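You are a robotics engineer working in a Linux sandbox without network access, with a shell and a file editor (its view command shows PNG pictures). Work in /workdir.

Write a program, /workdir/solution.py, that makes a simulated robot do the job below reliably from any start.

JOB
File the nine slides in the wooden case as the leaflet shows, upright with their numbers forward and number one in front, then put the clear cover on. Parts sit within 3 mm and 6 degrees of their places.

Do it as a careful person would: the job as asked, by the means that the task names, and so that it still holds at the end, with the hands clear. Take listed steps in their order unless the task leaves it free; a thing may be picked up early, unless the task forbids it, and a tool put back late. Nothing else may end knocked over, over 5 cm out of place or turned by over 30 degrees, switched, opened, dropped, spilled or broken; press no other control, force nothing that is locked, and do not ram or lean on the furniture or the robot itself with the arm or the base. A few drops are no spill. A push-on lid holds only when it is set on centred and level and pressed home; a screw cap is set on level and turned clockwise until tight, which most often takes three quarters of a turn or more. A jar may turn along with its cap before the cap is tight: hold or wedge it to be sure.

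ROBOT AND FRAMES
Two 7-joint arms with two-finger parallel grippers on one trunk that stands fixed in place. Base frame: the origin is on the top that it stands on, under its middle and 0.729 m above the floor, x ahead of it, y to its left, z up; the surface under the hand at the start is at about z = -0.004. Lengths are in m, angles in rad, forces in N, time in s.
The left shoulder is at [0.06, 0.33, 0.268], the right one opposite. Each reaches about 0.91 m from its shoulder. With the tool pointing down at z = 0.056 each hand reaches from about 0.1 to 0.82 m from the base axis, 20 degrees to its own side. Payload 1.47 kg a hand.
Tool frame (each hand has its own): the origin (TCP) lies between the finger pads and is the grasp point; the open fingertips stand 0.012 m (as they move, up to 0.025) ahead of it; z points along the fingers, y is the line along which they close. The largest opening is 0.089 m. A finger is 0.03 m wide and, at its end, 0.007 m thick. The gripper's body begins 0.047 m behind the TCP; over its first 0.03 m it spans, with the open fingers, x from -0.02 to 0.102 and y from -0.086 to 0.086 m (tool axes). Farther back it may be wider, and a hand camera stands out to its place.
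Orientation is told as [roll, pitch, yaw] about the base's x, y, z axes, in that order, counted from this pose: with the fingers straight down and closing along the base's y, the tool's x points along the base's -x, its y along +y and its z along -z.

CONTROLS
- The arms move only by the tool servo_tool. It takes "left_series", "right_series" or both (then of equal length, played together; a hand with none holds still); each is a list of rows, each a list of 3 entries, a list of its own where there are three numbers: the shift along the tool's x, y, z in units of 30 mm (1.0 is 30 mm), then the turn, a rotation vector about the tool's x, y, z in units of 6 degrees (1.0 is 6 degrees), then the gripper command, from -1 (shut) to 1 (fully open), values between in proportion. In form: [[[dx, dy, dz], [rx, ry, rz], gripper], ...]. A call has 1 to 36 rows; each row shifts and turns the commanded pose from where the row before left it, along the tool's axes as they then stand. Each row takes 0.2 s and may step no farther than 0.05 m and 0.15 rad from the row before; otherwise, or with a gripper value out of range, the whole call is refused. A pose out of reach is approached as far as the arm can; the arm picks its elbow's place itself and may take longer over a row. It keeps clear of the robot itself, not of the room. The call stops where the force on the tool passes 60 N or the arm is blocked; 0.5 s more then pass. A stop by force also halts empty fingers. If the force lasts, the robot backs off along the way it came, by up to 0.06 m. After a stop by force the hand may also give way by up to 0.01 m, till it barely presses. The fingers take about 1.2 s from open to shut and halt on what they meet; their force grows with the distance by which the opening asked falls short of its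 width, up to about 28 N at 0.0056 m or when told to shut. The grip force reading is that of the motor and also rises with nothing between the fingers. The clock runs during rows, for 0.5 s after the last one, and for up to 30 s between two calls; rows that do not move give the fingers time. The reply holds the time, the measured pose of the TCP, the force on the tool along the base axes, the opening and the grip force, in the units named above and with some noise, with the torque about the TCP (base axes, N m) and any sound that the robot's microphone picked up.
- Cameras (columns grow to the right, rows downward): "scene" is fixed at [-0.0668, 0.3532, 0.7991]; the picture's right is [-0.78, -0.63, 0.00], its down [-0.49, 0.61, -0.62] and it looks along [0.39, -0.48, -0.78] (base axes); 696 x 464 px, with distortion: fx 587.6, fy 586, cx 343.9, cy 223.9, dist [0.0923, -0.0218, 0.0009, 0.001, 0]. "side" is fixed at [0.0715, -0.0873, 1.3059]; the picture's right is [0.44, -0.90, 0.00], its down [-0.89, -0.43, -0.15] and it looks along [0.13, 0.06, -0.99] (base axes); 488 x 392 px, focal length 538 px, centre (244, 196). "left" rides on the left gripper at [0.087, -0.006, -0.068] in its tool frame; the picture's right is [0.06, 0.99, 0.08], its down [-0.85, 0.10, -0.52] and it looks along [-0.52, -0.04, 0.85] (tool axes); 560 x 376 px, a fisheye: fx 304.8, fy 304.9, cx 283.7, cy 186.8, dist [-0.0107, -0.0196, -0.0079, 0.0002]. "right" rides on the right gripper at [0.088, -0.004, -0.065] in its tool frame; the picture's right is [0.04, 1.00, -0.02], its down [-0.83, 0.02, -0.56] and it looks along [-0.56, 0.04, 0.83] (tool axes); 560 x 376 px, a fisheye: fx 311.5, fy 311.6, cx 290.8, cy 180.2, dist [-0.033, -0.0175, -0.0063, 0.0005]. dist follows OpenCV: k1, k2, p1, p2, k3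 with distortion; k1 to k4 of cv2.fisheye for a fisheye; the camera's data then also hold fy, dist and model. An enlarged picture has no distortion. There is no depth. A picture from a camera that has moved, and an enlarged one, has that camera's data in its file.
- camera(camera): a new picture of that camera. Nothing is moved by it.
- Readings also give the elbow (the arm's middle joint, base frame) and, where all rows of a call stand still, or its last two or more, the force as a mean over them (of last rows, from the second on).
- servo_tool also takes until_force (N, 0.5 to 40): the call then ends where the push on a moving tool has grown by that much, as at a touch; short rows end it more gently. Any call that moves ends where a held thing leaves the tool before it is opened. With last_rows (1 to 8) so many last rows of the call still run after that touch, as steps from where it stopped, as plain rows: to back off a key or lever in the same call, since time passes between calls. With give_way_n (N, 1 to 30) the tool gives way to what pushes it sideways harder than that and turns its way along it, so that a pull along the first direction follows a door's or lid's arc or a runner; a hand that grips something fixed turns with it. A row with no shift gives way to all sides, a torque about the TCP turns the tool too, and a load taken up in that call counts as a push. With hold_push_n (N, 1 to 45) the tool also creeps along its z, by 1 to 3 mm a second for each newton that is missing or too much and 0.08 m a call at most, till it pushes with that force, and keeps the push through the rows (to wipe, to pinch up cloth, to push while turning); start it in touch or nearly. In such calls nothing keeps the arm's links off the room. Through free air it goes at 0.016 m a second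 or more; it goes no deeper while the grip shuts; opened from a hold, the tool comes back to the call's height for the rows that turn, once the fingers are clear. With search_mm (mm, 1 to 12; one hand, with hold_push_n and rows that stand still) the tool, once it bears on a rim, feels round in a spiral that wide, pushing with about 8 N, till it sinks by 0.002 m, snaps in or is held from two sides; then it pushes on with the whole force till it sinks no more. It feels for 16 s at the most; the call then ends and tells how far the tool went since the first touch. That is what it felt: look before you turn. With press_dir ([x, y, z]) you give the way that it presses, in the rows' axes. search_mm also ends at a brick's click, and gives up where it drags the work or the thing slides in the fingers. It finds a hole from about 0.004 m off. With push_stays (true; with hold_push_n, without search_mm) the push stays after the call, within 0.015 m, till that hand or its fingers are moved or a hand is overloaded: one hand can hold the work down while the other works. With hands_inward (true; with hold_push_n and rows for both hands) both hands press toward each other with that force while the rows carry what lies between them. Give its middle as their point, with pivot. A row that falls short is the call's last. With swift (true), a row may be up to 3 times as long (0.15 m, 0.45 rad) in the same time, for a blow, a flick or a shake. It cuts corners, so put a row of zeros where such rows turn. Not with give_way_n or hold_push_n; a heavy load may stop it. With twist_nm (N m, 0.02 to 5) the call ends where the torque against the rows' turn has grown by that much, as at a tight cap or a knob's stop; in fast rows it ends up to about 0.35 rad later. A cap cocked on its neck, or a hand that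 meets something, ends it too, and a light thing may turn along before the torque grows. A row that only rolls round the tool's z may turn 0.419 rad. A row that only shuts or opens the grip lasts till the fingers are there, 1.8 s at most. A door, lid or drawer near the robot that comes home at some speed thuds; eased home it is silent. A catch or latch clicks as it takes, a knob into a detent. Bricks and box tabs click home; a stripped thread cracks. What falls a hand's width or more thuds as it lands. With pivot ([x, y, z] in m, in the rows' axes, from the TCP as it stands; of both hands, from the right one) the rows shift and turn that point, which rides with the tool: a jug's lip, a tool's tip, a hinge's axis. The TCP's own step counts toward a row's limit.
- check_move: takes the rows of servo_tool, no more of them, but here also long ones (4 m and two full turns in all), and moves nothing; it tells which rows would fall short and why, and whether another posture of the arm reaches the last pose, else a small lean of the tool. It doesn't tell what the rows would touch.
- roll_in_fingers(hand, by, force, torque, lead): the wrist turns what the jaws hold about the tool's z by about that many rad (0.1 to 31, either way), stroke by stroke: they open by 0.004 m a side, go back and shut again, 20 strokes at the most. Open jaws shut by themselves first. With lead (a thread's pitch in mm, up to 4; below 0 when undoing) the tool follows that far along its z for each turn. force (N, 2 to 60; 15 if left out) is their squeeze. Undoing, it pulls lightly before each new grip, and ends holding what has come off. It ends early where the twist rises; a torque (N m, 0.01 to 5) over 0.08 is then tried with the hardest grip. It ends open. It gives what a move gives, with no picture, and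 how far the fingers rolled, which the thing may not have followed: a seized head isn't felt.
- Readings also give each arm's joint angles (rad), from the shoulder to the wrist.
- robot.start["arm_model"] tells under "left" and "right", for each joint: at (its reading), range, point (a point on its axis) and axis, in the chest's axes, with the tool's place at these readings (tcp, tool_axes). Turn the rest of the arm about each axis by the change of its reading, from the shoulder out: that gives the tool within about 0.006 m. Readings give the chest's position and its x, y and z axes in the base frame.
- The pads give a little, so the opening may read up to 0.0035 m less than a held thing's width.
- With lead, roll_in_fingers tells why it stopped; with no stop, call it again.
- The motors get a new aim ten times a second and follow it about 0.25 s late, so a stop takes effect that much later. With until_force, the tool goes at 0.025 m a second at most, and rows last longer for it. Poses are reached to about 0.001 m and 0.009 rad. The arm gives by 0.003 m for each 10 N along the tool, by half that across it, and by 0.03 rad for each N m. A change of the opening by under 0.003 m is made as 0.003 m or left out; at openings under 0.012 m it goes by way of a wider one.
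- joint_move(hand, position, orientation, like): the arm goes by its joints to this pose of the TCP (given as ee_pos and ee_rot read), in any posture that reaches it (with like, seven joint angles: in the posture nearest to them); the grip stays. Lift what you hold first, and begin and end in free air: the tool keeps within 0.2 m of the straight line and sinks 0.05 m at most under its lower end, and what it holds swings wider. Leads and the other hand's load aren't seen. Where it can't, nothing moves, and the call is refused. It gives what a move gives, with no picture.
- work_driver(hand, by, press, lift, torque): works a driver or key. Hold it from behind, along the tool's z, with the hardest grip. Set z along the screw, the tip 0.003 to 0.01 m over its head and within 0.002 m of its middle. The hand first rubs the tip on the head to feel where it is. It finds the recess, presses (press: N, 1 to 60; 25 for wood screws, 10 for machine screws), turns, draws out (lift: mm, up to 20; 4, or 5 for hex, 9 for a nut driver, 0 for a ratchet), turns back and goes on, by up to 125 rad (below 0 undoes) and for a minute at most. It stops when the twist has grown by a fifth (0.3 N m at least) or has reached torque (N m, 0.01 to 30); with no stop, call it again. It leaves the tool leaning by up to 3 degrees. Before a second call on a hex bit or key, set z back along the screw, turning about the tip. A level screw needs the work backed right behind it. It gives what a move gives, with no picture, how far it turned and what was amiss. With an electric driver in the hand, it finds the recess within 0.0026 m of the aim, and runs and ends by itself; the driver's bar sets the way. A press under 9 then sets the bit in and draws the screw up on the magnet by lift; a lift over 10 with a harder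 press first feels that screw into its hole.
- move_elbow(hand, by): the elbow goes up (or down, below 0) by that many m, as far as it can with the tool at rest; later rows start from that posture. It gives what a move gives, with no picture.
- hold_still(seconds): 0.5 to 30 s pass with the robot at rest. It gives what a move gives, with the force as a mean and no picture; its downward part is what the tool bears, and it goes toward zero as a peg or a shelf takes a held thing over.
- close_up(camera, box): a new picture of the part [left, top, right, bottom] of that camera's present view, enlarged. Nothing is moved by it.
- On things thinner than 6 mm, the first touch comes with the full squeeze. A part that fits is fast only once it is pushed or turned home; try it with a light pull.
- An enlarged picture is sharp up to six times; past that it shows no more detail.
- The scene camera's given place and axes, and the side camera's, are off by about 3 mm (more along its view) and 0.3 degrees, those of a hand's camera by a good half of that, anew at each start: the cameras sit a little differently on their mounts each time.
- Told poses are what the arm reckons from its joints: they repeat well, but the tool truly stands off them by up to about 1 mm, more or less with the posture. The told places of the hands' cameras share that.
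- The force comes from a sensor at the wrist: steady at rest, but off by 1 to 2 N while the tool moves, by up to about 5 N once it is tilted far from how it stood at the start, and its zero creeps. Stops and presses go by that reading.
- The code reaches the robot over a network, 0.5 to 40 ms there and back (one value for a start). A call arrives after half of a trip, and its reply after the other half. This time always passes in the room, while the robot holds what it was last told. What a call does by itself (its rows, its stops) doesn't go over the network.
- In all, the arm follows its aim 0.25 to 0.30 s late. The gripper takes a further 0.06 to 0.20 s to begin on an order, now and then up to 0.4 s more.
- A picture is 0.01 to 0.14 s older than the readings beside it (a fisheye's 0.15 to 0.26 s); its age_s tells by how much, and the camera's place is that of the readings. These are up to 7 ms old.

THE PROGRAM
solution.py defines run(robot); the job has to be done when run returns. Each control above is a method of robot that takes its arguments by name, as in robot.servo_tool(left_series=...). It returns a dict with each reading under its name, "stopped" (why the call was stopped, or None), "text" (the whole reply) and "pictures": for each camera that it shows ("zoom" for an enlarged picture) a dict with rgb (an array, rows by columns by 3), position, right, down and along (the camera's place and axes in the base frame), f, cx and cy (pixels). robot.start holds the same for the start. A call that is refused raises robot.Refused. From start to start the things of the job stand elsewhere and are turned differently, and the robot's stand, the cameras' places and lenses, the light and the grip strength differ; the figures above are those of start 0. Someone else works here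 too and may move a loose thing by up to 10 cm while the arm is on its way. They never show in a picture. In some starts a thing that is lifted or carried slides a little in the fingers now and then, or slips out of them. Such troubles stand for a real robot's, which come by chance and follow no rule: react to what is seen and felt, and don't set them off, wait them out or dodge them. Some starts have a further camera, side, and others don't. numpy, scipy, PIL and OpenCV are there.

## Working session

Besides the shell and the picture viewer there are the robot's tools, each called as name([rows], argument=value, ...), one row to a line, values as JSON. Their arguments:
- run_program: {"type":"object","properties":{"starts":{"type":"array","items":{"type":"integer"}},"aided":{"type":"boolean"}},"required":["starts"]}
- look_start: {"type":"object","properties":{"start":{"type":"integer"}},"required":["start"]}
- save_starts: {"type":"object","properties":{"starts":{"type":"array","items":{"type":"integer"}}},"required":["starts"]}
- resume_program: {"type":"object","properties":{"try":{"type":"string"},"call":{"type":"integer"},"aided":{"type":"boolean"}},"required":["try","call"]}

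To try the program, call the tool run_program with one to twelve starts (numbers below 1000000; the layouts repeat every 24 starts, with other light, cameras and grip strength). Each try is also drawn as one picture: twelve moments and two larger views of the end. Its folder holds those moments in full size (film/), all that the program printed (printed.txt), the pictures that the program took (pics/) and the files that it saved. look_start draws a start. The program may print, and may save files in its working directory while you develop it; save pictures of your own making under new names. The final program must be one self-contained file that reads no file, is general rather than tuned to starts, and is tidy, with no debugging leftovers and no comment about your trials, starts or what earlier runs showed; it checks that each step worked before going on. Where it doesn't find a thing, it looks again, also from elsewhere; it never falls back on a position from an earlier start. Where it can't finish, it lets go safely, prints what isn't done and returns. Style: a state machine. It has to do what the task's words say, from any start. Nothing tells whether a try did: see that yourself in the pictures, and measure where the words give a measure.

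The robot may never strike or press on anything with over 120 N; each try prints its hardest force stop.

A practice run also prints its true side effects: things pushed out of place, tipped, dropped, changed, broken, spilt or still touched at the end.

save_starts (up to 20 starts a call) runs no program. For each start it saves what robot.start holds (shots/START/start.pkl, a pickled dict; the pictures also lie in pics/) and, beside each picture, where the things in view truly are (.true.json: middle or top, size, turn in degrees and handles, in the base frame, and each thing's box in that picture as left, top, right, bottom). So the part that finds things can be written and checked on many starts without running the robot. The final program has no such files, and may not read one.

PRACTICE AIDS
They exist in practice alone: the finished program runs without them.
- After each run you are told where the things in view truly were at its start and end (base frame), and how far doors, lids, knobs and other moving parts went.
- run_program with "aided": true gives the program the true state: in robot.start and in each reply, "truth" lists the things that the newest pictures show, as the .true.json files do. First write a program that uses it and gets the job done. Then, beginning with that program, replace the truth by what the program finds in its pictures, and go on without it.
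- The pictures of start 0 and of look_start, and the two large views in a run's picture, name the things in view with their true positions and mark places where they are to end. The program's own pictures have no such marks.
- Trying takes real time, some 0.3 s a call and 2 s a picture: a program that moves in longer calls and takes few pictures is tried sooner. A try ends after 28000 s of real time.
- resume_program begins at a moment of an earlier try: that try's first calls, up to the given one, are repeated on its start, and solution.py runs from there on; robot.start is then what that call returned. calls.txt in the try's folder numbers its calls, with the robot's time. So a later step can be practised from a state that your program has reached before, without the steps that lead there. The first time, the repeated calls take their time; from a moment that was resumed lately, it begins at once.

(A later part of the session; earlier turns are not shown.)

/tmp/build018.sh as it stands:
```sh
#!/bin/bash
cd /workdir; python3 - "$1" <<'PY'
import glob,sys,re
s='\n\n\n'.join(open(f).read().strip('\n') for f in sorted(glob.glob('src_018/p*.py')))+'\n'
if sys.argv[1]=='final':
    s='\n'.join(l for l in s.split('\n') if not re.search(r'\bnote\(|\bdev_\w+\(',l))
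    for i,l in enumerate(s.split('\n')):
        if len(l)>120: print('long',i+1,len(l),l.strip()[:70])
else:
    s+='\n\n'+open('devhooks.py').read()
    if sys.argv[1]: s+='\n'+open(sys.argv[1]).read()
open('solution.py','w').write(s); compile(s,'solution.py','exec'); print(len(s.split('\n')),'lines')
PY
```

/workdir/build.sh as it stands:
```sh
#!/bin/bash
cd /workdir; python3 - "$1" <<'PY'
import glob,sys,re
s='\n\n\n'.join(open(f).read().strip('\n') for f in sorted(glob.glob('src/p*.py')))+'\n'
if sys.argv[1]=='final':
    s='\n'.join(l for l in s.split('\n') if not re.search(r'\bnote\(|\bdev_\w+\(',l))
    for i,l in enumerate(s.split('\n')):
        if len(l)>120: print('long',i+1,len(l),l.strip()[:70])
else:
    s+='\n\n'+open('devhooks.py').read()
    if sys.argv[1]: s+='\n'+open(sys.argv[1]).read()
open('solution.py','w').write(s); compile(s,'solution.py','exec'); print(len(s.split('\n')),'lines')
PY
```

```bash
cd /workdir && sed -n 1,330p src/p7*.py
```

```text
# ---------------------------------------------------------------- the job

GLANCE = 0.7      # turn of the hand that shows the camera a slide's face
MOST_STEPS, MOST_TROUBLES = 300, 30


class Thing:
    """What is known of a loose slide or of the cover."""

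    def __init__(self, pose, outline, box):
        self.pose, self.outline, self.box = pose, outline, box
        self.number, self.examined, self.failed_grips = None, False, []

    def corners(self, margin=0.0):
        return self.pose.world(corners(*self.box, margin))


class Job:
    """Each state is a method that does one step, checks it and returns the next state."""

    def __init__(self, robot):
        self.link = Link(robot)
        self.room = []              # what stands round the board
        self.arms = [Arm(self.link, name, self.room) for name in ("left", "right")]
        self.case = self.cover = None
        self.levels = {}            # the board's height as each calibrated arm sees it
        self.slides, self.filed, self.covered = [], [], False
        self.thing = self.grip = self.planned = self.taken_at = None
        self.lost_at, self.places, self.just_found = None, [], False

    def run(self):
        state, troubles = self.find_case, 0
        for _ in range(MOST_STEPS):
            try:
                state = state()
            except (Trouble, np.linalg.LinAlgError, cv2.error) as trouble:
                print(f"{state.__name__}: {trouble}")
                state, troubles = self.recover, troubles + 1
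            if state is None or troubles > MOST_TROUBLES:
                break
        self.finish()

    # what is known

    @property
    def middle(self):
        return self.case.p if self.case else vec(0.3, 0, 0)

    @property
    def level(self):
        return self.middle[2]

    @property
    def other(self):
        return self.arms[self.arm is self.arms[0]]

    @property
    def missing(self):
        return [number for number in NUMBERS if number not in self.filed]

    @property
    def holding(self):
        return bool(self.grip) and max(0.8 * MM, self.grip.width - 5 * MM) < self.arm.width < self.grip.width + 4 * MM

    @property
    def skyline(self):
        """The height of the tallest thing on the board."""
        resting = [thing for thing in (*self.slides, self.cover) if thing and not (self.grip and thing is self.thing)]
        return max([self.level + FLOOR + 2 * SLIDE[2], *(thing.corners()[:, 2].max() for thing in resting)])

    @property
    def cruise(self):
        """The height of the TCP at which the hand and its load, even if that slides, pass over everything."""
        if not self.grip:
            return self.skyline + 0.035
        return self.skyline + 0.022 + self.grip.tool.local(corners(*self.thing.box))[:, 2].max()

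    def arm_for(self, point):
        return self.arms[int(point[1] < self.middle[1])]

    def all_places(self):
        return [self.middle + [x, y, 0] for x, y in ((0, 0.16), (0, -0.16), (0, 0), (0, 0.3), (-0.05, -0.28),
                                                     (-0.1, 0.12), (-0.1, -0.12), (0.08, 0.1), (0.08, -0.1))]

    def forget(self, place):
        """The thing is not where it was thought to be; it will be looked for near the place first."""
        self.slides = [slide for slide in self.slides if slide is not self.thing]
        self.cover = None if self.thing is self.cover else self.cover
        if self.thing.examined:
            self.lost_at, self.places = vec(*place[:2], self.level), self.all_places()

    def blocks(self):
        """What may hide the thing from the camera."""
        boxes = [slide_box(slide.pose) for slide in self.slides if slide is not self.thing]
        if self.thing in self.slides and self.thing.pose.R[2, 2] > 0.95:
            boxes.append(Box(self.thing.pose, *HOLDER))
        return boxes + case_blocks(self.case, self.filed) + hand_boxes(self.other.pose, self.other.width)

    def obstacles(self):
        boxes = case_solids(self.case) + [Box(slot_pose(self.case, n), -LEANING, LEANING) for n in self.filed]
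        boxes += [slide_box(slide.pose) for slide in self.slides if slide is not self.thing]
        if self.cover not in (None, self.thing):
            boxes += [Box(self.cover.pose.shifted(-UP * 2.5 * MM), *box) for box in (COVER_BODY, KNOB)]
        return boxes + [ground_box(min(self.level, self.thing.corners()[:, 2].min()) - 3 * MM)]

    # planning

    def standoff(self, grip):
        """The pose on the way to a grip at which the hand can turn above everything."""
        pose = grip.on(self.thing.pose) @ Pose([0, 0, -0.04])
        lowest = min(pose.turned(UP * twist).world(hand_points(grip.opening))[:, 2].min()
                     for twist in (-GLANCE, 0, GLANCE))
        return pose @ Pose([0, 0, min(0, lowest - self.skyline - 0.013) / np.cos(lean_of(pose))])

    def release_height(self, grip, number):
        """How far above its seat a slide is let go so that the fingers keep off its neighbours."""
        tool, obstacles = grip.on(slot_pose(self.case, number)), self.obstacles()
        for height in np.arange(2, 17, 1.0) * MM:
            if clearance(tool.shifted(UP * height), grip.opening, obstacles) > 1.2 * MM:
                return height
        return None

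    def can_file(self, arm, grip):
        number = self.thing.number or self.missing[-1]
        tool = grip.on(slot_pose(self.case, number))
        return lean_of(tool) < 0.6 and self.release_height(grip, number) and arm.reaches(tool, opening=grip.opening)

    def cover_seat(self, arm, grip):
        """The cover on the case, the way round that needs the least turning and that the arm reaches."""
        seats = [self.case @ Pose(UP * SHOULDER, turn_z(way)) for way in (0, np.pi)]
        seats.sort(key=lambda seat: -seat.R[:, 0] @ self.cover.pose.R[:, 0])
        return next((seat for seat in seats if arm.reaches(grip.on(seat))), None)

    def plan_grip(self, grips, penalty=lambda arm, grip: 0):
        """Picks the arm and the grip that suit the thing best as it stands now."""
        pose, obstacles, ways = self.thing.pose, self.obstacles(), []
        for arm, grip in itertools.product(self.arms, grips):
            tool = grip.on(pose)
            if lean_of(tool) < 0.9:
                camera_outward = tool.R[1, 0] * np.sign(pose.p[1] - self.middle[1])
                cost = grip.cost + 1.5 * lean_of(tool) + 0.05 * camera_outward + 0.15 * (arm != self.arm_for(pose.p))
                for failed_arm, failed in self.thing.failed_grips:
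                    cost += 0.2 * sum((tool.near(failed, 6 * MM), abs(tool.R[:, 1] @ failed.R[:, 1]) > 0.9,
                                       arm is failed_arm and tool.near(failed, 1, 0.3)))
                ways.append((cost, arm, grip, tool))
        best, least = None, np.inf
        for cost, arm, grip, tool in sorted(ways, key=lambda way: way[0]):
            if cost >= least:
                break
            gap = clearance(tool, grip.opening, obstacles)
            cost += 0.1 * max(0, 3 - gap / MM) + 2 * (gap < 0)
            cost += 40 * max(0, 0.01 - clearance(tool, grip.opening, self.room))
            if gap < -3 * MM or cost >= least:
                continue
            if arm.reaches(tool, self.standoff(grip), opening=grip.opening, margin=-0.025):
                cost += penalty(arm, grip) + 0.3 * max(0, abs(arm.solve(tool)[6]) - 2.3)
                if cost < least:
                    best, least = (arm, grip, tool), cost
                    note('plan', arm.name, cost, 'room', gap * 1e3, clearance(tool, grip.opening, self.room) * 1e3, 'w', grip.width, grip.tool.p * 1e3, 'lean', lean_of(tool), 'yaw', yaw_of(tool))
        if best is None:
            self.forget(pose.p)
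            raise Trouble("no grip reaches it")
        arm, grip, self.planned = best
        self.use(arm)
        arm.opening = grip.opening
        return grip

    def plan_meeting(self):
        """The grip with which the other hand takes the slide, and the slide's pose in the air."""
        giver, taker = self.arm, self.other
        in_the_way = hand_boxes(self.grip.tool, self.grip.opening)
        grips = [grip for grip in slide_grips(self.case.scale) if lean_of(grip.tool) < 0.6]
        for grip in sorted(grips, key=lambda grip: grip.cost + lean_of(grip.tool)):
            if clearance(grip.tool, grip.opening, in_the_way) > 2.5 * MM and self.can_file(taker, grip):
                for pose in meeting_poses(giver, self.grip, grip, self.middle):
                    tool = grip.on(pose)
                    if giver.reaches(self.grip.on(pose)) and taker.reaches(tool, tool @ Pose([0, 0, -0.05])):
                        note('meeting', pose.p, grip.width, grip.tool.p * 1e3, giver.solve(self.grip.on(pose)), taker.solve(grip.on(pose)))
                        return grip, pose
        raise Trouble("the other hand cannot take the slide")

    # moving

    def use(self, arm):
        self.arm = arm
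        self.other.park()
        if arm in self.levels:
            self.case = self.case.at_height(self.levels[arm])

    def go(self, goal):
        self.arm.travel(goal, self.cruise, self.middle)

    def rise(self, extra=0.0):
        self.arm.move_to(np.maximum(self.arm.pose.p, [-np.inf, -np.inf, self.cruise + extra]), stride=0.016)

    def close_on(self, grip):
        """Feels its way to the grip and shuts the fingers."""
        arm, pose = self.arm, self.thing.pose.rigid()
        tool = grip.on(pose)
        beyond = 4 * MM if self.thing is not self.cover and abs(grip.tool.R[0, 2]) > 0.9 else 0
        arm.set_opening(grip.opening)
        arm.arrive(tool @ Pose([0, 0, min(-0.035, tool.local(arm.pose.p)[2])]))
        arm.move_to(tool.world([0, 0, -grip.depth - 4 * MM]))
        short = arm.feel_to(tool.world([0, 0, beyond])) - beyond
        note('at grip', tool.local(arm.pose.p) * 1e3, rotvec_of(tool.R.T @ arm.pose.R) * 1e3, short * 1e3)
        if short < 2.5 * MM:
            arm.set_opening(0)
            self.grip = grip.slid_to(grip.tool @ Pose(tool.local(arm.pose.p) * [1, 0, 1]))
            note('shut', arm.width)
        if not self.holding:
            self.let_go(grip)
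            raise Trouble("the fingers did not get hold of it")

    def pick_up(self, grip):
        self.study(grip)
        self.close_on(grip)
        self.taken_at = {self.arm: self.arm.pose}
        self.rise()

    def let_go(self, grip):
        self.grip = None
        self.arm.set_opening(grip.opening)
        self.arm.back_off(grip.depth + 0.017)

    # looking

    def fit_case_here(self, spread):
        view = self.arm.look(self.case.world(corners(*CASE_BOX)))
        loose = [slide_box(slide.pose) for slide in self.slides if slide is not self.thing]
        fit = Fit(self.case, case_outline(self.filed), [view], spread, loose)
        note('case', fit.support, fit.weakest(0), fit.weakest(1), self.case.local(fit.pose.p) * 1e3, dev_case(fit.pose))
        return fit

    def measure_case(self):
        """Measures the case anew. If only its long sides show, it is enough that they have not moved."""
        fit = self.fit_case_here([0.004, 0.004, 0, 0, 0, 0.03, 0])
        sideways = Pose(self.case.world(self.case.local(fit.pose.p) * [0, 1, 0]), fit.pose.R, self.case.scale)
        just_found, self.just_found = self.just_found, False
        if fit.shows(0.5, 0.38):
            self.case = fit.pose
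        elif fit.weakest(0) > 0.4 and sideways.near(self.case, 2 * MM, 0.02):
            self.case = sideways
        else:
            return just_found
        return True

    def spot_case(self, around):
        """Whether the case shows from here. The digits on its floor tell its front until slides hide them."""
        overview = self.arm.look()
        for guess in case_candidates(overview, around, (0.14, 0.2), self.case.scale if self.case else 0.96):
            guesses = [guess, guess.turned(UP * np.pi)]
            if self.filed:
                guesses = [max(guesses, key=lambda pose: pose.R[:, 0] @ self.case.R[:, 0])]
            fit = fit_case(guesses, self.arm.look(guess.world(corners(*CASE_BOX, 0.012))), self.filed)
            note('found', fit.support, fit.weakest(0, 1), dev_case(fit.pose))
            if fit.shows(0.55, 0.38):
                self.case = Pose(fit.pose.p, fit.pose.R, (self.case if self.levels else fit.pose).scale)
                self.just_found = bool(self.grip)
                if not self.room:
                    self.room += surroundings(find_board(overview, self.case))
                    note('room', self.room[0].pose.p, self.room[1].pose.p)
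                return True
        return False

    def look_at_thing(self):
        return self.arm.look(self.thing.corners(7 * MM))

    def glances(self, grip):
        """Views of the thing from one side of the grip and then from the other."""
        arm, standoff, poses = self.arm, self.standoff(grip), []
        twist, ahead = arm.posture(standoff)[6], standoff.R[:, 0]
        standoff = standoff.shifted(ahead * min(0, ahead @ (self.thing.pose.p - standoff.p) - 5 * MM))
        for side in (-1, 1):
            turned = standoff.turned(UP * side * GLANCE)
            options = (turned, standoff @ Pose([0, side * 0.05, 0]), turned.shifted(0.05 * ahead),
                       turned.shifted(0.04 * unit(self.middle + 0.2 * UP - turned.p)))
            options = [pose for pose in options if arm.reaches(pose, opening=grip.opening)]
            poses += sorted(options, key=lambda pose: abs(arm.solve(pose)[6] - twist) > 1.7)[:1]
        for pose in sorted(poses, key=lambda pose: abs(arm.solve(pose)[6] - arm.joints[6])):
            self.go(pose)
            yield self.look_at_thing()

    def fit_thing(self, views, slacks):
        """Measures the thing anew, starting with each slack. Returns whether every view shows it."""
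        thing, blocks = self.thing, self.blocks()
        spread = vec(1, 1, 1, *[15 if len(views) > 1 else 5] * 3, 0)
        quarters = range(4 if thing in self.slides and not thing.examined else 1)
        fits = [Fit(thing.pose.turned([quarter * np.pi / 2, 0, 0]), thing.outline, views, slack * spread, blocks)
                for slack in slacks for quarter in quarters]
        fit = best_fit(Fit(fit.pose, thing.outline, views, slacks[0] * spread, blocks) for fit in fits)
        note('fit', fit.supports, fit.weakest(1, 0 if thing is self.cover else 2), 'seen', fit.seen, (dev_cover if thing is self.cover else dev_slide)(fit.pose))
        if min(fit.supports) < 0.38 or not fit.shows(0.45, 0.35):
            return False
        thing.pose = fit.pose
        return True

    def measure_grip(self):
        """Where the hand's camera sees the held slide's face, notes how it has slid in the fingers."""
        pose = self.grip.thing(self.arm.pose, self.case.scale)
        if abs(self.grip.tool.R[0, 0]) > 0.5:
            view = self.arm.look(pose.world(corners(-SLIDE, SLIDE, 12 * MM)))
            fit = Fit(pose.shifted(-UP * 4 * MM), slide_outline, [view], [0.003, 0.001, 0.007, 0.01, 0.1, 0.01, 0])
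            note('in hand', fit.support, fit.weakest(1, 2), fit.seen, dev_slide(pose), dev_slide(fit.pose))
            if fit.shows(0.7, 0.6):
                self.grip = self.grip.slid_to(fit.pose.rigid().inverse() @ self.arm.pose)

    def study(self, grip):
        """Measures the thing from all sides, last from where the fingers will close in on it."""
        standoff = self.standoff(grip)
        views = list(self.glances(grip))
        self.go(standoff)
        if not self.fit_thing(views + [self.look_at_thing()], (2.5 * MM, 5 * MM)):
            self.forget(self.thing.pose.p)
            raise Trouble("it is no longer where it was")

    def survey(self, centre, fallen_too):
        """Looks at the place from three sides and notes the slides and the cover that show there."""
        arm, views = self.arm, []
        arm.opening = arm.FULL_OPENING
        x, y, z = centre
        inner = max(y, self.middle[1] - 0.18)
        for eye, yaw in ((vec(x + 0.01, inner, z + 0.38), 0.5),
                         (vec(min(x, self.middle[0]) + 0.16, inner - arm.side * 0.08, z + 0.36), 1),
                         (vec(max(x - 0.16, 0.1), np.clip(y - arm.side * 0.04, -0.09, 0.09), z + 0.36), 0)):
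            goal = arm.viewpoint(eye, centre + 0.03 * UP, arm.side * yaw * np.pi)
            if arm.reaches(goal):
                self.go(goal)
                views.append(arm.look(centre + corners([-0.13, -0.12, 0.03], [0.13, 0.12, 0.03])))
        note('views', len(views))
```

```bash
cd /workdir && sed -n 330,601p src/p7*.py; cat devhooks.py inject.py f.sh sum.sh
```

```text
        note('views', len(views))
        if len(views) > 1:
            area = views, centre, 0.15, self.level, self.case.scale
            if self.missing:
                self.note_slides(area, fallen_too)
            fit = find_cover(*area)
            note('cover', fit.support, dev_cover(fit.pose))
            if fit.support > 0.55:
                self.cover = Thing(fit.pose, knob_outline, COVER_BOX)

    def note_slides(self, area, fallen_too):
        views, centre = area[:2]
        fits = [fit for fit in find_standing_slides(*area) if Box(self.case, *CASE_BOX).distance(fit.pose.p) > 0]
        if fallen_too:
            blocks = case_blocks(self.case, self.filed)
            fits += find_fallen_slides(*area, blocks)
            fits += [fit_any_way_up(slot_pose(self.case, n), views, SLOT_PLAY, blocks) for n in self.missing]
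        solids = [slide_box(slot_pose(self.case, number)) for number in self.filed]
        solids += [ground_box(self.level - 6 * MM), Box(self.case, -vec(*PAPER, 0), vec(*PAPER, FLOOR - 2 * MM))]
        for fit in distinct(fits, 8 * MM): fit.support > 0.46 and note('slide', fit.support, fit.weakest(1, 2), 'seen', fit.seen, dev_slide(fit.pose), 'OK' if fit in solid_ones([fit for fit in fits if fit.seen > 0.3 and fit.shows(0.48, 0.3)], solids) else 'no')
        fits = [fit for fit in fits if all(box.distance(fit.pose.p) > -0.025 for box in self.room)]
        fits = solid_ones([fit for fit in fits if fit.seen > 0.3 and fit.shows(0.48, 0.3)], solids)
        self.slides = [slide for slide in self.slides if np.linalg.norm(slide.pose.p - centre) > 0.11
                       or any(fit.pose.near(slide.pose, 6 * MM) for fit in fits)]
        known = [slide.pose for slide in self.slides] + [slot_pose(self.case, number) for number in self.filed]
        self.slides += [Thing(fit.pose, slide_outline, (-SLIDE, SLIDE)) for fit in fits
                        if not any(fit.pose.near(pose, 6 * MM) for pose in known)]

    # states

    def find_case(self):
        """Looks for the case from above; a hand that holds something first tries from where it is."""
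        self.use(self.arm)
        if self.grip and self.spot_case(self.middle):
            return self.choose
        x, y, z = self.middle
        for shift in (0, -0.12, 0.12):
            target = vec(x, np.clip(y + shift, -0.18, 0.18), z)
            goals = [self.arm.viewpoint(target + [-0.04, 0, 0.45], target, self.arm.side * yaw) for yaw in (0, 1)]
            self.go(next(filter(self.arm.reaches, goals), goals[0]))
            if self.spot_case(target):
                return self.choose
        raise Trouble("the case is not to be seen")

    def calibrate(self):
        """Looks at the case from all round, which gives its size and the camera's true seat on the hand."""
        arm = next(arm for arm in self.arms if arm not in self.levels)
        self.use(arm)
        axes, fits = Pose(self.case.p, turn_z(wrap(2 * self.case.yaw) / 2)), []
        for x, y, z, yaw in ((-0.03, 0, 0.42, 0), (-0.1, 0, 0.19, 0), (0, 0.085, 0.19, 1.5), (0.04, 0, 0.21, 1),
                             (0, -0.085, 0.19, 0.5)):
            goal = arm.viewpoint(axes.world([x, y * arm.side, z]), axes.p, axes.yaw + arm.side * yaw * np.pi)
            if arm.reaches(goal):
                self.go(goal)
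                fits.append(self.fit_case_here([0.007, 0.007, 0.007, 0, 0, 0.02, 0]))
                if not fits[-1].shows(0.5, 0.38):
                    return self.find_case
        self.case, correction, wobble = calibrate_camera(self.case, fits, not self.levels)
        note('cal', len(fits), wobble * 1e3, correction.p * 1e3, dev_case(self.case))
        if wobble > 1 * MM:
            return self.find_case
        arm.correction, self.levels[arm] = correction, self.level
        self.places = self.all_places()
        self.survey(self.middle + [0, arm.side * 0.16, 0], fallen_too=False)
        return self.choose

    def choose(self):
        """Decides what comes next. The slides go in from the back to the front, as on the leaflet."""
        if len(self.levels) < len(self.arms):
            return self.calibrate
        if self.grip:
            return self.put_cover if self.thing is self.cover else self.insert_slide
        self.thing = self.planned = None
        if self.lost_at is not None:
            return self.search
        if not self.missing:
            self.thing = self.cover
            return self.take_cover if self.cover else self.search
        unnumbered = [slide for slide in self.slides if slide.number is None]
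        spare = set(self.missing) - {slide.number for slide in self.slides}
        if len(unnumbered) == len(spare) == 1 and unnumbered[0].examined:
            unnumbered[0].number = spare.pop()

        def rank(slide):
            return (len(slide.failed_grips), slide.number is None, slide.examined,
                    np.linalg.norm(slide.pose.p - self.arm.pose.p))
        self.thing = min((slide for slide in self.slides if slide.number in (None, self.missing[-1])),
                         key=rank, default=None)
        if self.thing is None:
            return self.search
        return self.take_slide if self.thing.examined else self.read_slide

    def search(self):
        """Surveys the place where something was lost, or else the next of all places."""
        if self.lost_at is None and not self.places:
            return None
        place, self.lost_at = self.places.pop(0) if self.lost_at is None else self.lost_at, None
        self.use(self.arm_for(place))
        self.survey(place, fallen_too=True)
        return self.choose

    def read_slide(self):
        """Reads the slide's number. That, or a blank face, tells which way round it stands."""
        slide, views = self.thing, []
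        for view in self.glances(self.plan_grip(slide_grips(self.case.scale))):
            views.append(view)
            if not self.fit_thing(views, (2 * MM,)):
                self.forget(slide.pose.p)
                break
            label = read_label(slide.pose, view, self.blocks())
            if label is not None and (slide.pose.local(view.eye)[0] > 0) != (label == BLANK):
                slide.pose = slide.pose.turned(UP * np.pi)
            if label in NUMBERS:
                slide.number = label
                break
        slide.examined = True
        return self.choose

    def take_slide(self):
        def penalty(arm, grip):
            if self.thing.number and self.can_file(arm, grip):
                return 0
            leaves_top_free = lean_of(grip.tool) > 1.0
            return 1.2 if leaves_top_free else np.inf
        self.pick_up(self.plan_grip(slide_grips(self.case.scale), penalty))
        return self.insert_slide

    def hand_over(self):
        """The other hand measures the slide and takes it from above its top edge."""
        grip, pose = self.plan_meeting()
        slide, giver, taker, given = self.thing, self.arm, self.other, self.grip
        self.go(given.on(pose))
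        slide.pose = given.thing(giver.pose, self.case.scale)
        standoff = grip.on(slide.pose) @ Pose([0, 0, -0.05])
        away = -np.sign(slide.pose.local(giver.pose.p)[0] + 1e-4) * slide.pose.R[:, 0]
        taker.opening = max(0.04, grip.opening)
        self.arm, self.grip = taker, None
        try:
            taker.swing(standoff.shifted(vec(0, taker.side * 0.05, 0.15)), taker.posture(standoff))
            taker.glide(standoff.shifted(0.04 * away))
            views = [self.look_at_thing()]
            taker.glide(standoff)
            if not self.fit_thing(views + [self.look_at_thing()], (3 * MM, 6 * MM, 10 * MM)):
                raise Trouble("the slide is not to be seen in the other hand")
            slide.number = slide.number or read_label(slide.pose, views[0]) or self.missing[-1]
            self.close_on(grip)
        except Trouble:
            self.arm, self.grip = giver, given
            raise
        giver.set_opening(given.opening)
        giver.back_off(0.05)
        return self.insert_slide

    def insert_slide(self):
        arm, grip, number = self.arm, self.grip, self.thing.number
        self.use(arm)
        if number is None or not self.can_file(arm, grip):
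            return self.hand_over
        height, depth = self.release_height(grip, number), (RIM - FLOOR) * self.case.scale
        self.go(grip.on(slot_pose(self.case, number)).at_height(self.cruise))
        if not self.measure_case():
            return self.find_case
        dev_held(self, 'hover')
        self.measure_grip()
        seat = self.grip.on(slot_pose(self.case, number))
        arm.arrive(seat.shifted(UP * (depth + 0.03)), stride=0.015)
        for x, y in ((0, 0), (-1, -1), (1, 1), (1, -1), (-1, 1)):
            aim = seat.p + self.case.R @ vec(x, y, 0) * 0.8 * MM
            arm.move_to(aim + UP * (depth + 0.018))
            short = arm.feel_to(aim + UP * height)
            note('in', seat.local(arm.pose.p) * 1e3, arm.force, (height + short) * 1e3)
            if self.holding and (short < 2.5 * MM or height + short < depth / 2):
                self.let_go(grip)
                return self.check_slide
        raise Trouble("the slide did not go into its slot")

    def check_slide(self):
        """The slide has to stand on the floor of its own slot and show its number to the front."""
        arm, slide = self.arm, self.thing
        slide.pose = place = slot_pose(self.case, slide.number)
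        self.rise()
        arm.opening = 0.03
        poses = [Pose(place.p, tool_axes(yaw)).at_height(self.cruise + 0.01)
                 for yaw in (yaw_of(arm.pose), arm.side * 1.2, arm.side * 2.0)]
        poses = [pose.shifted(-(0.04 + 0.06 * pose.R[:, 0] @ place.R[:, 0]) * place.R[:, 0]) for pose in poses]
        for pose in filter(arm.reaches, poses):
            self.go(pose)
            view = self.look_at_thing()
            fit = Fit(place, slide_outline, [view], SLOT_PLAY, self.blocks())
            note('check', fit.support, fit.weakest(1, 2), place.local(fit.pose.p) * 1e3, dev_slide(fit.pose))
            if fit.shows(0.4, 0.35) and fit.pose.near(place, 2.5 * MM) and read_label(fit.pose, view) == slide.number:
                self.slides.remove(slide)
                self.filed.append(slide.number)
                self.places = self.all_places()
                return self.choose
        self.forget(place.p)
        raise Trouble(f"slide {slide.number} does not stand in its slot")

    def take_cover(self):
        self.cover.examined = True
        grips = cover_grips(self.case.scale)
        self.pick_up(self.plan_grip(grips, lambda arm, grip: 0 if self.cover_seat(arm, grip) else np.inf))
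        return self.put_cover

    def put_cover(self):
        arm, grip = self.arm, self.grip
        place = self.case.inverse() @ self.cover_seat(arm, grip)
        self.go(grip.on(self.case @ place).at_height(self.cruise))
        if not self.measure_case():
            return self.find_case
        dev_held(self, 'hover')
        seat = grip.on(self.case @ place)
        arm.arrive(seat.shifted(UP * 0.045))
        arm.feel_to(seat.p - UP * 0.005, force=6)
        note('on', seat.local(arm.pose.p) * 1e3, arm.force)
        if not self.holding:
            raise Trouble("the cover slipped out of the fingers")
        self.cover.pose = self.case @ place
        self.let_go(grip)
        return self.check_cover

    def check_cover(self):
        """The cover has to sit level and centred on the case's shoulder."""
        seat = self.cover.pose
        self.rise(0.015)
        self.study(self.plan_grip(cover_grips(self.case.scale), lambda arm, grip: arm is not self.arm))
        note('cover off', (seat.local(self.cover.pose.world(UP * 0.0538)) - UP * 0.0538) * 1e3, rotvec_of(seat.R.T @ self.cover.pose.R) * 1e3)
        knob = Pose(UP * KNOB[1][2])
        self.covered = (self.cover.pose @ knob).near(seat @ knob, 2.5 * MM, 0.07)
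        return None if self.covered else self.choose

    def put_back(self):
        """Sets what the hand holds down where it was taken, or else on a free place."""
        if self.holding:
            arm, grip, obstacles = self.arm, self.grip, self.obstacles()
            tools = [arm.upright(place + UP * 0.03, arm.joints[6]) for place in self.all_places()]
            tool = self.taken_at.get(arm) or max(tools, key=lambda tool: (
                arm.reaches(tool), min(0.02, clearance(tool, arm.FULL_OPENING, obstacles[:-1]))))
            self.go(tool.at_height(self.cruise))
            arm.feel_to(tool.p)
            self.let_go(grip)
            self.forget(tool.p)
        return self.choose

    def recover(self):
        """Sorts out what the hand still holds and gets it clear. A grip that failed is avoided from then on."""
        self.link.rest()
        if self.grip and not self.holding:
            self.grip = None
            self.forget(self.arm.pose.p)
        self.other.park()
        self.rise(0 if self.grip else 0.05)
        if not self.planned:
            return self.choose if self.case else self.find_case
        self.thing.failed_grips.append((self.arm, self.planned))
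        if len(self.thing.failed_grips) < 2:
            return self.choose
        return self.put_back if self.grip else self.search if self.places else self.choose

    def finish(self):
        """Empties the hands, takes them clear of the work and tells what is left undone."""
        for step in (self.put_back, *(arm.park for arm in self.arms)):
            with contextlib.suppress(Trouble):
                step()
        if self.missing:
            print("Not done: these slides are not filed:", *self.missing)
        if not self.covered:
            print("Not done: the cover is not on the case.")


def run(robot):
    Job(robot).run()

# ======== development hooks ========
import pickle as _pickle, time as _time, io as _io
np.set_printoptions(suppress=True, linewidth=220, precision=2)
DEV = {'log': [], 'tag': '', 'truth': {}, 'text': [], 'n': 0, 'arms': {}}
def note(*a):
    s = _io.StringIO(); print(*[round(x, 3) if isinstance(x, float) else [round(y, 2) for y in x] if isinstance(x, list) and x and isinstance(x[0], float) else x for x in a], file=s); DEV['text'].append('[%d] ' % DEV['n'] + s.getvalue())
_call = Link.call
def _logged_call(self, control, **kw):
    DEV['n'] += 1
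    try:
        r = _call(self, control, **kw)
    except Trouble as e:
        note('REFUSED', e); raise
    for t in r.get('truth') or []: DEV['truth'][t['name']] = dict(t, n=DEV['n'])
    if r.get('stopped'): note('   stopped:', control, r['stopped'])
    for line in r['text'].split('\n'):
        if any(w in line.lower() for w in ('sound', 'heard', 'thud', 'click', 'short', 'slid')): note('   text:', line)
    if control in ('camera', 'close_up'):
        h = kw['camera']; pic = r['pictures']['zoom' if control == 'close_up' else h]
        rec = {k: v for k, v in pic.items() if k != 'rgb'}
        rec['jpg'] = cv2.imencode('.jpg', pic['rgb'][..., ::-1], [cv2.IMWRITE_JPEG_QUALITY, 98, cv2.IMWRITE_JPEG_SAMPLING_FACTOR, cv2.IMWRITE_JPEG_SAMPLING_FACTOR_444])[1]
        arm = DEV['arms'].get(h)
        DEV['log'].append(dict(n=DEV['n'], tag=DEV['tag'], hand=h, pic=rec, truth=dict(DEV['truth']),
                               corr=(arm.correction.p, arm.correction.R) if arm else None,
                               read={k: v for k, v in self.readings.items() if k.startswith(('left_', 'right_', 'clock'))}))
    return r
Link.call = _logged_call
_arm_init = Arm.__init__
def _init(self, link, name, room):
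    _arm_init(self, link, name, room); DEV['arms'][name] = self
Arm.__init__ = _init
def dev_start(robot):
    DEV.update(said=[], log=[], tag='', truth={t['name']: dict(t, n=0) for t in robot.start.get('truth') or []}, text=[], n=0, arms={})
def dev_save():
    _pickle.dump(DEV['log'], open('log.pkl', 'wb')); open('notes.txt', 'w').write(''.join(DEV['text']))
NAMES = 'red yellow blue white green orange black pink teal'.split()
def _fmt(p, yaw): return '(%.1f %.1f %.1f | %.1f)' % (*(np.array(p) * 1e3), np.degrees(yaw))
def true_case_pose(T):
    t = T['wooden slide case']; s = max(t['size'][:2]) / 0.198
    return Pose([*t['centre'][:2], (t['foot_top_z'][0] + t['centre'][2] - 0.018 * s + t['foot_top_z'][1] - 0.036 * s) / 3], turn_z(np.radians(t['yaw'] + 90)), s)
def dev_case(pose):
    if 'wooden slide case' not in DEV['truth']: return _fmt(pose.p, pose.yaw)
    c = true_case_pose(DEV['truth']); return 'err' + _fmt(pose.p - c.p, wrap(pose.yaw - c.yaw)) + ' s %.4f/%.4f' % (pose.scale, c.scale)
def dev_slide(pose):
    T = {n: t for n, t in DEV['truth'].items() if n.endswith('lecture slide')}
    if not T: return _fmt(pose.p, pose.yaw)
    n = min(T, key=lambda n: np.linalg.norm(T[n]['centre'] - pose.p)); t = T[n]
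    return n.split()[0] + _fmt(pose.p - t['centre'], wrap(pose.yaw - np.radians(t['yaw'] + 90))) + (' tilt %.0f/%s' % (np.degrees(np.arccos(pose.R[2, 2])), t['tilt']) if t['tilt'] > 1 or pose.R[2, 2] < 0.9996 else '')
def dev_cover(pose):
    t = DEV['truth'].get('clear slide cover')
    if not t: return _fmt(pose.p, pose.yaw)
    return 'err' + _fmt(pose.world([0, 0, 0.0269]) - t['centre'], wrap(2 * (pose.yaw - np.radians(t['yaw'] + 90))) / 2) + ' tilt %.1f/%s' % (np.degrees(np.arccos(min(1, pose.R[2, 2]))), t['tilt'])
def dev_held(job, tag):
    a = job.arm; pose = job.grip.thing(a.pose, job.case.scale)
    note('held', tag, 'w %.4f' % a.width, (dev_cover if job.thing is job.cover else dev_slide)(pose))
DEV_LIMIT = 1100
_print = print
def print(*a, **k):
    if 'file' not in k: note('PRINT', *a); a = [' '.join(map(str, a)).replace('; the commanded pose is now the measured one', '')[:90]]
    if 'file' in k or (a[0] not in DEV.setdefault('said', []) and 'INJ' not in a[0]): _print(*a, **k)
    if 'file' not in k: DEV['said'].append(a[0])
def _wrap_state(name):
    f = getattr(Job, name)
    def g(self, *a, **k):
        DEV['tag'] = name; note('== %s  t=%.0f' % (name, self.link.readings['clock']), self.arm.name, *a)
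        if DEV['n'] > DEV_LIMIT and name != 'finish': raise RuntimeError('too many calls')
        return f(self, *a, **k)
    g.__name__ = name; setattr(Job, name, g)
for _n in ('find_case', 'calibrate', 'survey', 'read_slide', 'take_slide', 'hand_over', 'insert_slide', 'check_slide', 'take_cover', 'put_cover', 'check_cover', 'put_back', 'recover', 'finish'): _wrap_state(_n)
def run(robot):
    import traceback
    dev_start(robot); job = None
    try:
        job = Job(robot); job.run()
    except Exception as e:
        note(traceback.format_exc()); print('EXC', repr(e)[:200])
        try:
            DEV['tag'] = 'after'; job.link.call('hold_still', seconds=1.0); job.arm.look(); job.link.call('camera', camera='scene')
            for n, t in DEV['truth'].items():
                if 'slide' in n and t['tilt'] > 4: note(t)
        except Exception as e: note(e)
    finally:
        dev_save(); print('filed', job and job.filed, 'covered', job and job.covered, 'calls', DEV['n'])
# ======== practice only: lets go on the way to the case ========
DEV_LIMIT = 1900
INJ = {'slide': 0.7, 'cover': 1.0}
_go = Job.go
def _dropping_go(self, goal):
    if self.grip and DEV['tag'] in ('insert_slide', 'put_cover'):
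        if not hasattr(self, '_rng'):
            self._rng, self._done = np.random.default_rng(int(abs(self.case.p[0]) * 1e7)), set()
        key = 'cover' if self.thing is self.cover else self.thing.number
        if key not in self._done:
            self._done.add(key)
            if self._rng.random() < INJ['cover' if key == 'cover' else 'slide']:
                arm, f = self.arm, self._rng.uniform(0.1, 1)
                start = arm.pose; end = Pose(start.p + f * (goal.p - start.p), start.R)
                n = int(np.linalg.norm(end.p - start.p) / 0.035) + 2
                step = start.inverse() @ start.toward(end, 1 / n)
                g = lambda o: float(2 * o / arm.FULL_OPENING - 1)
                rows = [[(step.p / 0.03).tolist(), [0, 0, 0], g(0 if i < n - 1 else self.grip.width + 0.004)] for i in range(n)]
                self.link.call('servo_tool', **{arm.name + '_series': rows + [[[0, 0, 0], [0, 0, 0], g(self.grip.width + 0.004)]] * 3})
                arm.set_opening(0)
                raise Trouble('INJ %s %.1f' % (key, f))
    return _go(self, goal)
Job.go = _dropping_go
#!/bin/bash
grep -v "\] case \|== check\|\] views\|\] cover 0\| no$" | awk '/\] plan /{p=$0; next} {if(p){print p; p=""} print}' | sed 's/; the commanded pose.*//; s/the force on the tool changed by as much as was asked/touch/; s/stopped: servo_tool stopped/stop/; s/  */ /g' | cut -c1-${W:-140}
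#!/bin/bash
# short digest of a run's notes
for r in "$@"; do echo "## $r"; grep "PRINT\|text:\|REFUSED\|Traceback\|Error\|cover off\|\] on \|in hand\|\] cal " runs/*$r/notes.txt | sed 's/; the commanded pose.*//; s/hand out of reach, approached as far as the arm can//' | cut -c1-170 | head -${N:-30}; done
```

```bash
cd /workdir && sed 's#src/p#src_018/p#' build.sh > /tmp/build018.sh && bash /tmp/build018.sh final && grep -n "INJ\|DEV\|note(\|pickle\|open(" solution.py | head
```

```text
long 745 122 sides = [(0, y + 0.005, x, 0.003), (0, -y - 0.005, x, 0.003), (x + 0.0
long 748 126 fits = [Fit(Pose(p, turn_z(yaw), scale), knob_outline, views, [0.004, 
1672 lines
```

run_program(starts=[100,101,102,103])

```text
start 100: the program ran to its end; ended at 591 s after 434 calls; force stops 0; side effects: none; picture: runs/020_start100/film.png
truly, at the start (base frame, m): 
truly, at the end (base frame, m): wooden slide case middle [0.291, -0.085, 0.021], turned -101.0 degrees; red lecture slide middle [0.221, -0.071, 0.039], turned -101.0 degrees; yellow lecture slide middle [0.239, -0.075, 0.039], turned -101.0 degrees; blue lecture slide middle [0.256, -0.079, 0.039], turned -101.0 degrees; white lecture slide middle [0.274, -0.082, 0.039], turned -101.0 degrees; green lecture slide middle [0.291, -0.085, 0.039], turned -101.0 degrees; orange lecture slide middle [0.309, -0.088, 0.039], turned -101.0 degrees; black lecture slide middle [0.327, -0.091, 0.039], turned -101.0 degrees; pink lecture slide middle [0.344, -0.095, 0.039], turned -101.0 degrees; teal lecture slide middle [0.362, -0.098, 0.039], turned -101.0 degrees; clear slide cover middle [0.292, -0.085, 0.056], turned 79.0 degrees; blue folder middle [0.553, -0.508, 0.259], turned -93.0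 degrees; stack of papers middle [0.554, -0.505, 0.245], turned -94.0 degrees; black folder middle [0.555, -0.503, 0.232], turned -94.0 degrees; stack of papers middle [0.554, -0.505, 0.219], turned -95.0 degrees; black folder middle [0.554, -0.504, 0.206], turned -94.0 degrees
truly, parts that move: radio tuning dial turns from 0 (shut) to 280 (open) degrees: 35 at the start, 35 to 35 on the way, 35 at the end

start 101: the program ran to its end; ended at 608 s after 432 calls; force stops 0; side effects: none; picture: runs/020_start101/film.png
truly, at the start (base frame, m): wooden slide case middle [0.3, 0.053, 0.02], turned -86.0 degrees; red lecture slide middle [0.237, 0.223, 0.027], turned 87.0 degrees; yellow lecture slide middle [0.3, -0.147, 0.027], turned 104.0 degrees; blue lecture slide middle [0.227, 0.146, 0.027], turned 95.0 degrees; white lecture slide middle [0.263, 0.232, 0.027], turned 114.0 degrees; green lecture slide middle [0.362, -0.173, 0.027], turned -101.0 degrees; orange lecture slide middle [0.251, -0.163, 0.027], turned 94.0 degrees; black lecture slide middle [0.347, 0.18, 0.027], turned 84.0 degrees; pink lecture slide middle [0.278, 0.173, 0.027], turned 85.0 degrees; teal lecture slide middle [0.369, 0.23, 0.027], turned 87.0 degrees; clear slide cover middle [0.315, -0.052, 0.029], turned 96.0 degrees; lecture slide leaflet middle [0.54, -0.007, 0.13], turned -89.0 degrees; black folder middle [0.629, -0.356, 0.232], turned -86.0 degrees; stack of papers middle [0.629, -0.359, 0.245], turned -85.0 degrees; blue folder middle [0.629, -0.362, 0.258], turned -84.0 degrees; stack of papers middle [0.629, -0.358, 0.218], turned -87.0 degrees
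truly, at the end (base frame, m): wooden slide case middle [0.301, 0.053, 0.02], turned -86.0 degrees; red lecture slide middle [0.233, 0.048, 0.037], turned -85.0 degrees; yellow lecture slide middle [0.25, 0.049, 0.037], turned -86.0 degrees; blue lecture slide middle [0.267, 0.05, 0.037], turned -85.0 degrees; white lecture slide middle [0.284, 0.052, 0.037], turned -86.0 degrees; green lecture slide middle [0.301, 0.053, 0.037], turned -85.0 degrees; orange lecture slide middle [0.318, 0.054, 0.037], turned -86.0 degrees; black lecture slide middle [0.335, 0.055, 0.037], turned -86.0 degrees; pink lecture slide middle [0.351, 0.056, 0.037], turned -86.0 degrees; teal lecture slide middle [0.368, 0.058, 0.037], turned -86.0 degrees; clear slide cover middle [0.301, 0.053, 0.053], turned 94.0 degrees; blue folder middle [0.629, -0.362, 0.258], turned -84.0 degrees; stack of papers middle [0.629, -0.359, 0.245], turned -85.0 degrees; black folder middle [0.629, -0.356, 0.232], turned -86.0 degrees; stack of papers middle [0.629, -0.358, 0.218], turned -87.0 degrees; black folder middle [0.629, -0.357, 0.205], turned -86.0 degrees
truly, parts that move: radio aerial tip slides from 0 (shut) to 170 (open) mm: 0 at the start, 0 to 0 on the way, 0 at the end; disc player play key slides from 0 (shut) to 2 (open) mm: -0 at the start, -0 to -0 on the way, -0 at the end

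start 102: the program ran to its end; ended at 558 s after 420 calls; force stops 0; side effects: none; picture: runs/020_start102/film.png
truly, at the start (base frame, m): wooden slide case middle [0.292, 0.085, 0.019], turned -81.0 degrees; red lecture slide middle [0.264, -0.123, 0.025], turned 98.0 degrees; yellow lecture slide middle [0.353, 0.245, 0.025], turned -89.0 degrees; blue lecture slide middle [0.294, 0.179, 0.025], turned 93.0 degrees; white lecture slide middle [0.225, 0.244, 0.025], turned -103.0 degrees; green lecture slide middle [0.374, -0.129, 0.025], turned -85.0 degrees; orange lecture slide middle [0.319, -0.132, 0.025], turned -77.0 degrees; black lecture slide middle [0.227, 0.157, 0.025], turned -85.0 degrees; pink lecture slide middle [0.291, 0.252, 0.025], turned -94.0 degrees; teal lecture slide middle [0.345, 0.18, 0.025], turned 95.0 degrees; clear slide cover middle [0.313, -0.032, 0.027], turned 94.0 degrees; lecture slide leaflet middle [0.527, 0.05, 0.129], turned -80.0 degrees; slide sorting board middle [0.291, 0.052, 0.004], turned -85.0 degrees; black folder middle [0.609, -0.321, 0.217], turned -84.0 degrees; stack of papers middle [0.609, -0.323, 0.23], turned -84.0 degrees; blue folder middle [0.609, -0.326, 0.244], turned -83.0 degrees
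truly, at the end (base frame, m): wooden slide case middle [0.292, 0.085, 0.019], turned -81.0 degrees; red lecture slide middle [0.225, 0.075, 0.036], turned -81.0 degrees; yellow lecture slide middle [0.242, 0.077, 0.036], turned -81.0 degrees; blue lecture slide middle [0.259, 0.08, 0.036], turned -81.0 degrees; white lecture slide middle [0.276, 0.082, 0.036], turned -81.0 degrees; green lecture slide middle [0.292, 0.085, 0.036], turned -81.0 degrees; orange lecture slide middle [0.309, 0.087, 0.036], turned -81.0 degrees; black lecture slide middle [0.326, 0.09, 0.036], turned -81.0 degrees; pink lecture slide middle [0.342, 0.093, 0.036], turned -81.0 degrees; teal lecture slide middle [0.359, 0.095, 0.036], turned -81.0 degrees; clear slide cover middle [0.292, 0.084, 0.052], turned 99.0 degrees; blue folder middle [0.609, -0.326, 0.244], turned -83.0 degrees; stack of papers middle [0.609, -0.323, 0.23], turned -84.0 degrees; black folder middle [0.609, -0.321, 0.217], turned -84.0 degrees; stack of papers middle [0.609, -0.323, 0.204], turned -86.0 degrees; black folder middle [0.609, -0.322, 0.191], turned -85.0 degrees
truly, parts that move: disc player play key slides from 0 (shut) to 2 (open) mm: -0 at the start, -0 to -0 on the way, -0 at the end

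start 103: the program ran to its end; ended at 722 s after 512 calls; force stops 0; side effects: none; picture: runs/020_start103/film.png
truly, at the start (base frame, m): wooden slide case middle [0.286, 0.089, 0.015], turned -93.0 degrees; red lecture slide middle [0.255, -0.134, 0.021], turned 96.0 degrees; yellow lecture slide middle [0.234, 0.184, 0.021], turned 87.0 degrees; blue lecture slide middle [0.347, 0.254, 0.021], turned -103.0 degrees; white lecture slide middle [0.222, -0.117, 0.021], turned 98.0 degrees; green lecture slide middle [0.372, 0.188, 0.021], turned -83.0 degrees; orange lecture slide middle [0.292, 0.189, 0.021], turned 87.0 degrees; black lecture slide middle [0.321, 0.258, 0.021], turned 97.0 degrees; pink lecture slide middle [0.36, -0.121, 0.021], turned 90.0 degrees; teal lecture slide middle [0.255, 0.263, 0.021], turned 103.0 degrees; clear slide cover middle [0.28, -0.029, 0.023], turned -81.0 degrees; lecture slide leaflet middle [0.555, 0.024, 0.124], turned -90.0 degrees; blue folder middle [0.567, -0.363, 0.244], turned -90.0 degrees; stack of papers middle [0.567, -0.36, 0.23], turned -90.0 degrees; black folder middle [0.569, -0.358, 0.217], turned -91.0 degrees; stack of papers middle [0.567, -0.36, 0.204], turned -92.0 degrees
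truly, at the end (base frame, m): wooden slide case middle [0.286, 0.089, 0.015], turned -93.0 degrees; red lecture slide middle [0.217, 0.093, 0.032], turned -94.0 degrees; yellow lecture slide middle [0.234, 0.092, 0.032], turned -93.0 degrees; blue lecture slide middle [0.252, 0.091, 0.032], turned -93.0 degrees; white lecture slide middle [0.269, 0.09, 0.032], turned -93.0 degrees; green lecture slide middle [0.286, 0.089, 0.032], turned -93.0 degrees; orange lecture slide middle [0.304, 0.088, 0.032], turned -93.0 degrees; black lecture slide middle [0.321, 0.087, 0.032], turned -93.0 degrees; pink lecture slide middle [0.338, 0.086, 0.032], turned -93.0 degrees; teal lecture slide middle [0.356, 0.086, 0.032], turned -93.0 degrees; clear slide cover middle [0.286, 0.089, 0.048], turned -93.0 degrees; blue folder middle [0.567, -0.363, 0.244], turned -90.0 degrees; stack of papers middle [0.567, -0.36, 0.23], turned -90.0 degrees; black folder middle [0.569, -0.358, 0.217], turned -91.0 degrees; stack of papers middle [0.567, -0.36, 0.204], turned -92.0 degrees; black folder middle [0.567, -0.359, 0.19], turned -91.0 degrees
truly, parts that move: disc player play key slides from 0 (shut) to 2 (open) mm: -0 at the start, -0 to -0 on the way, -0 at the end; radio aerial tip slides from 0 (shut) to 170 (open) mm: 0 at the start, 0 to 0 on the way, 0 at the end
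take_slide: stopped in row 6 (left hand): the held thing left the tool; the commanded pose is now the measured one
take_slide: the fingers did not get hold of it
```

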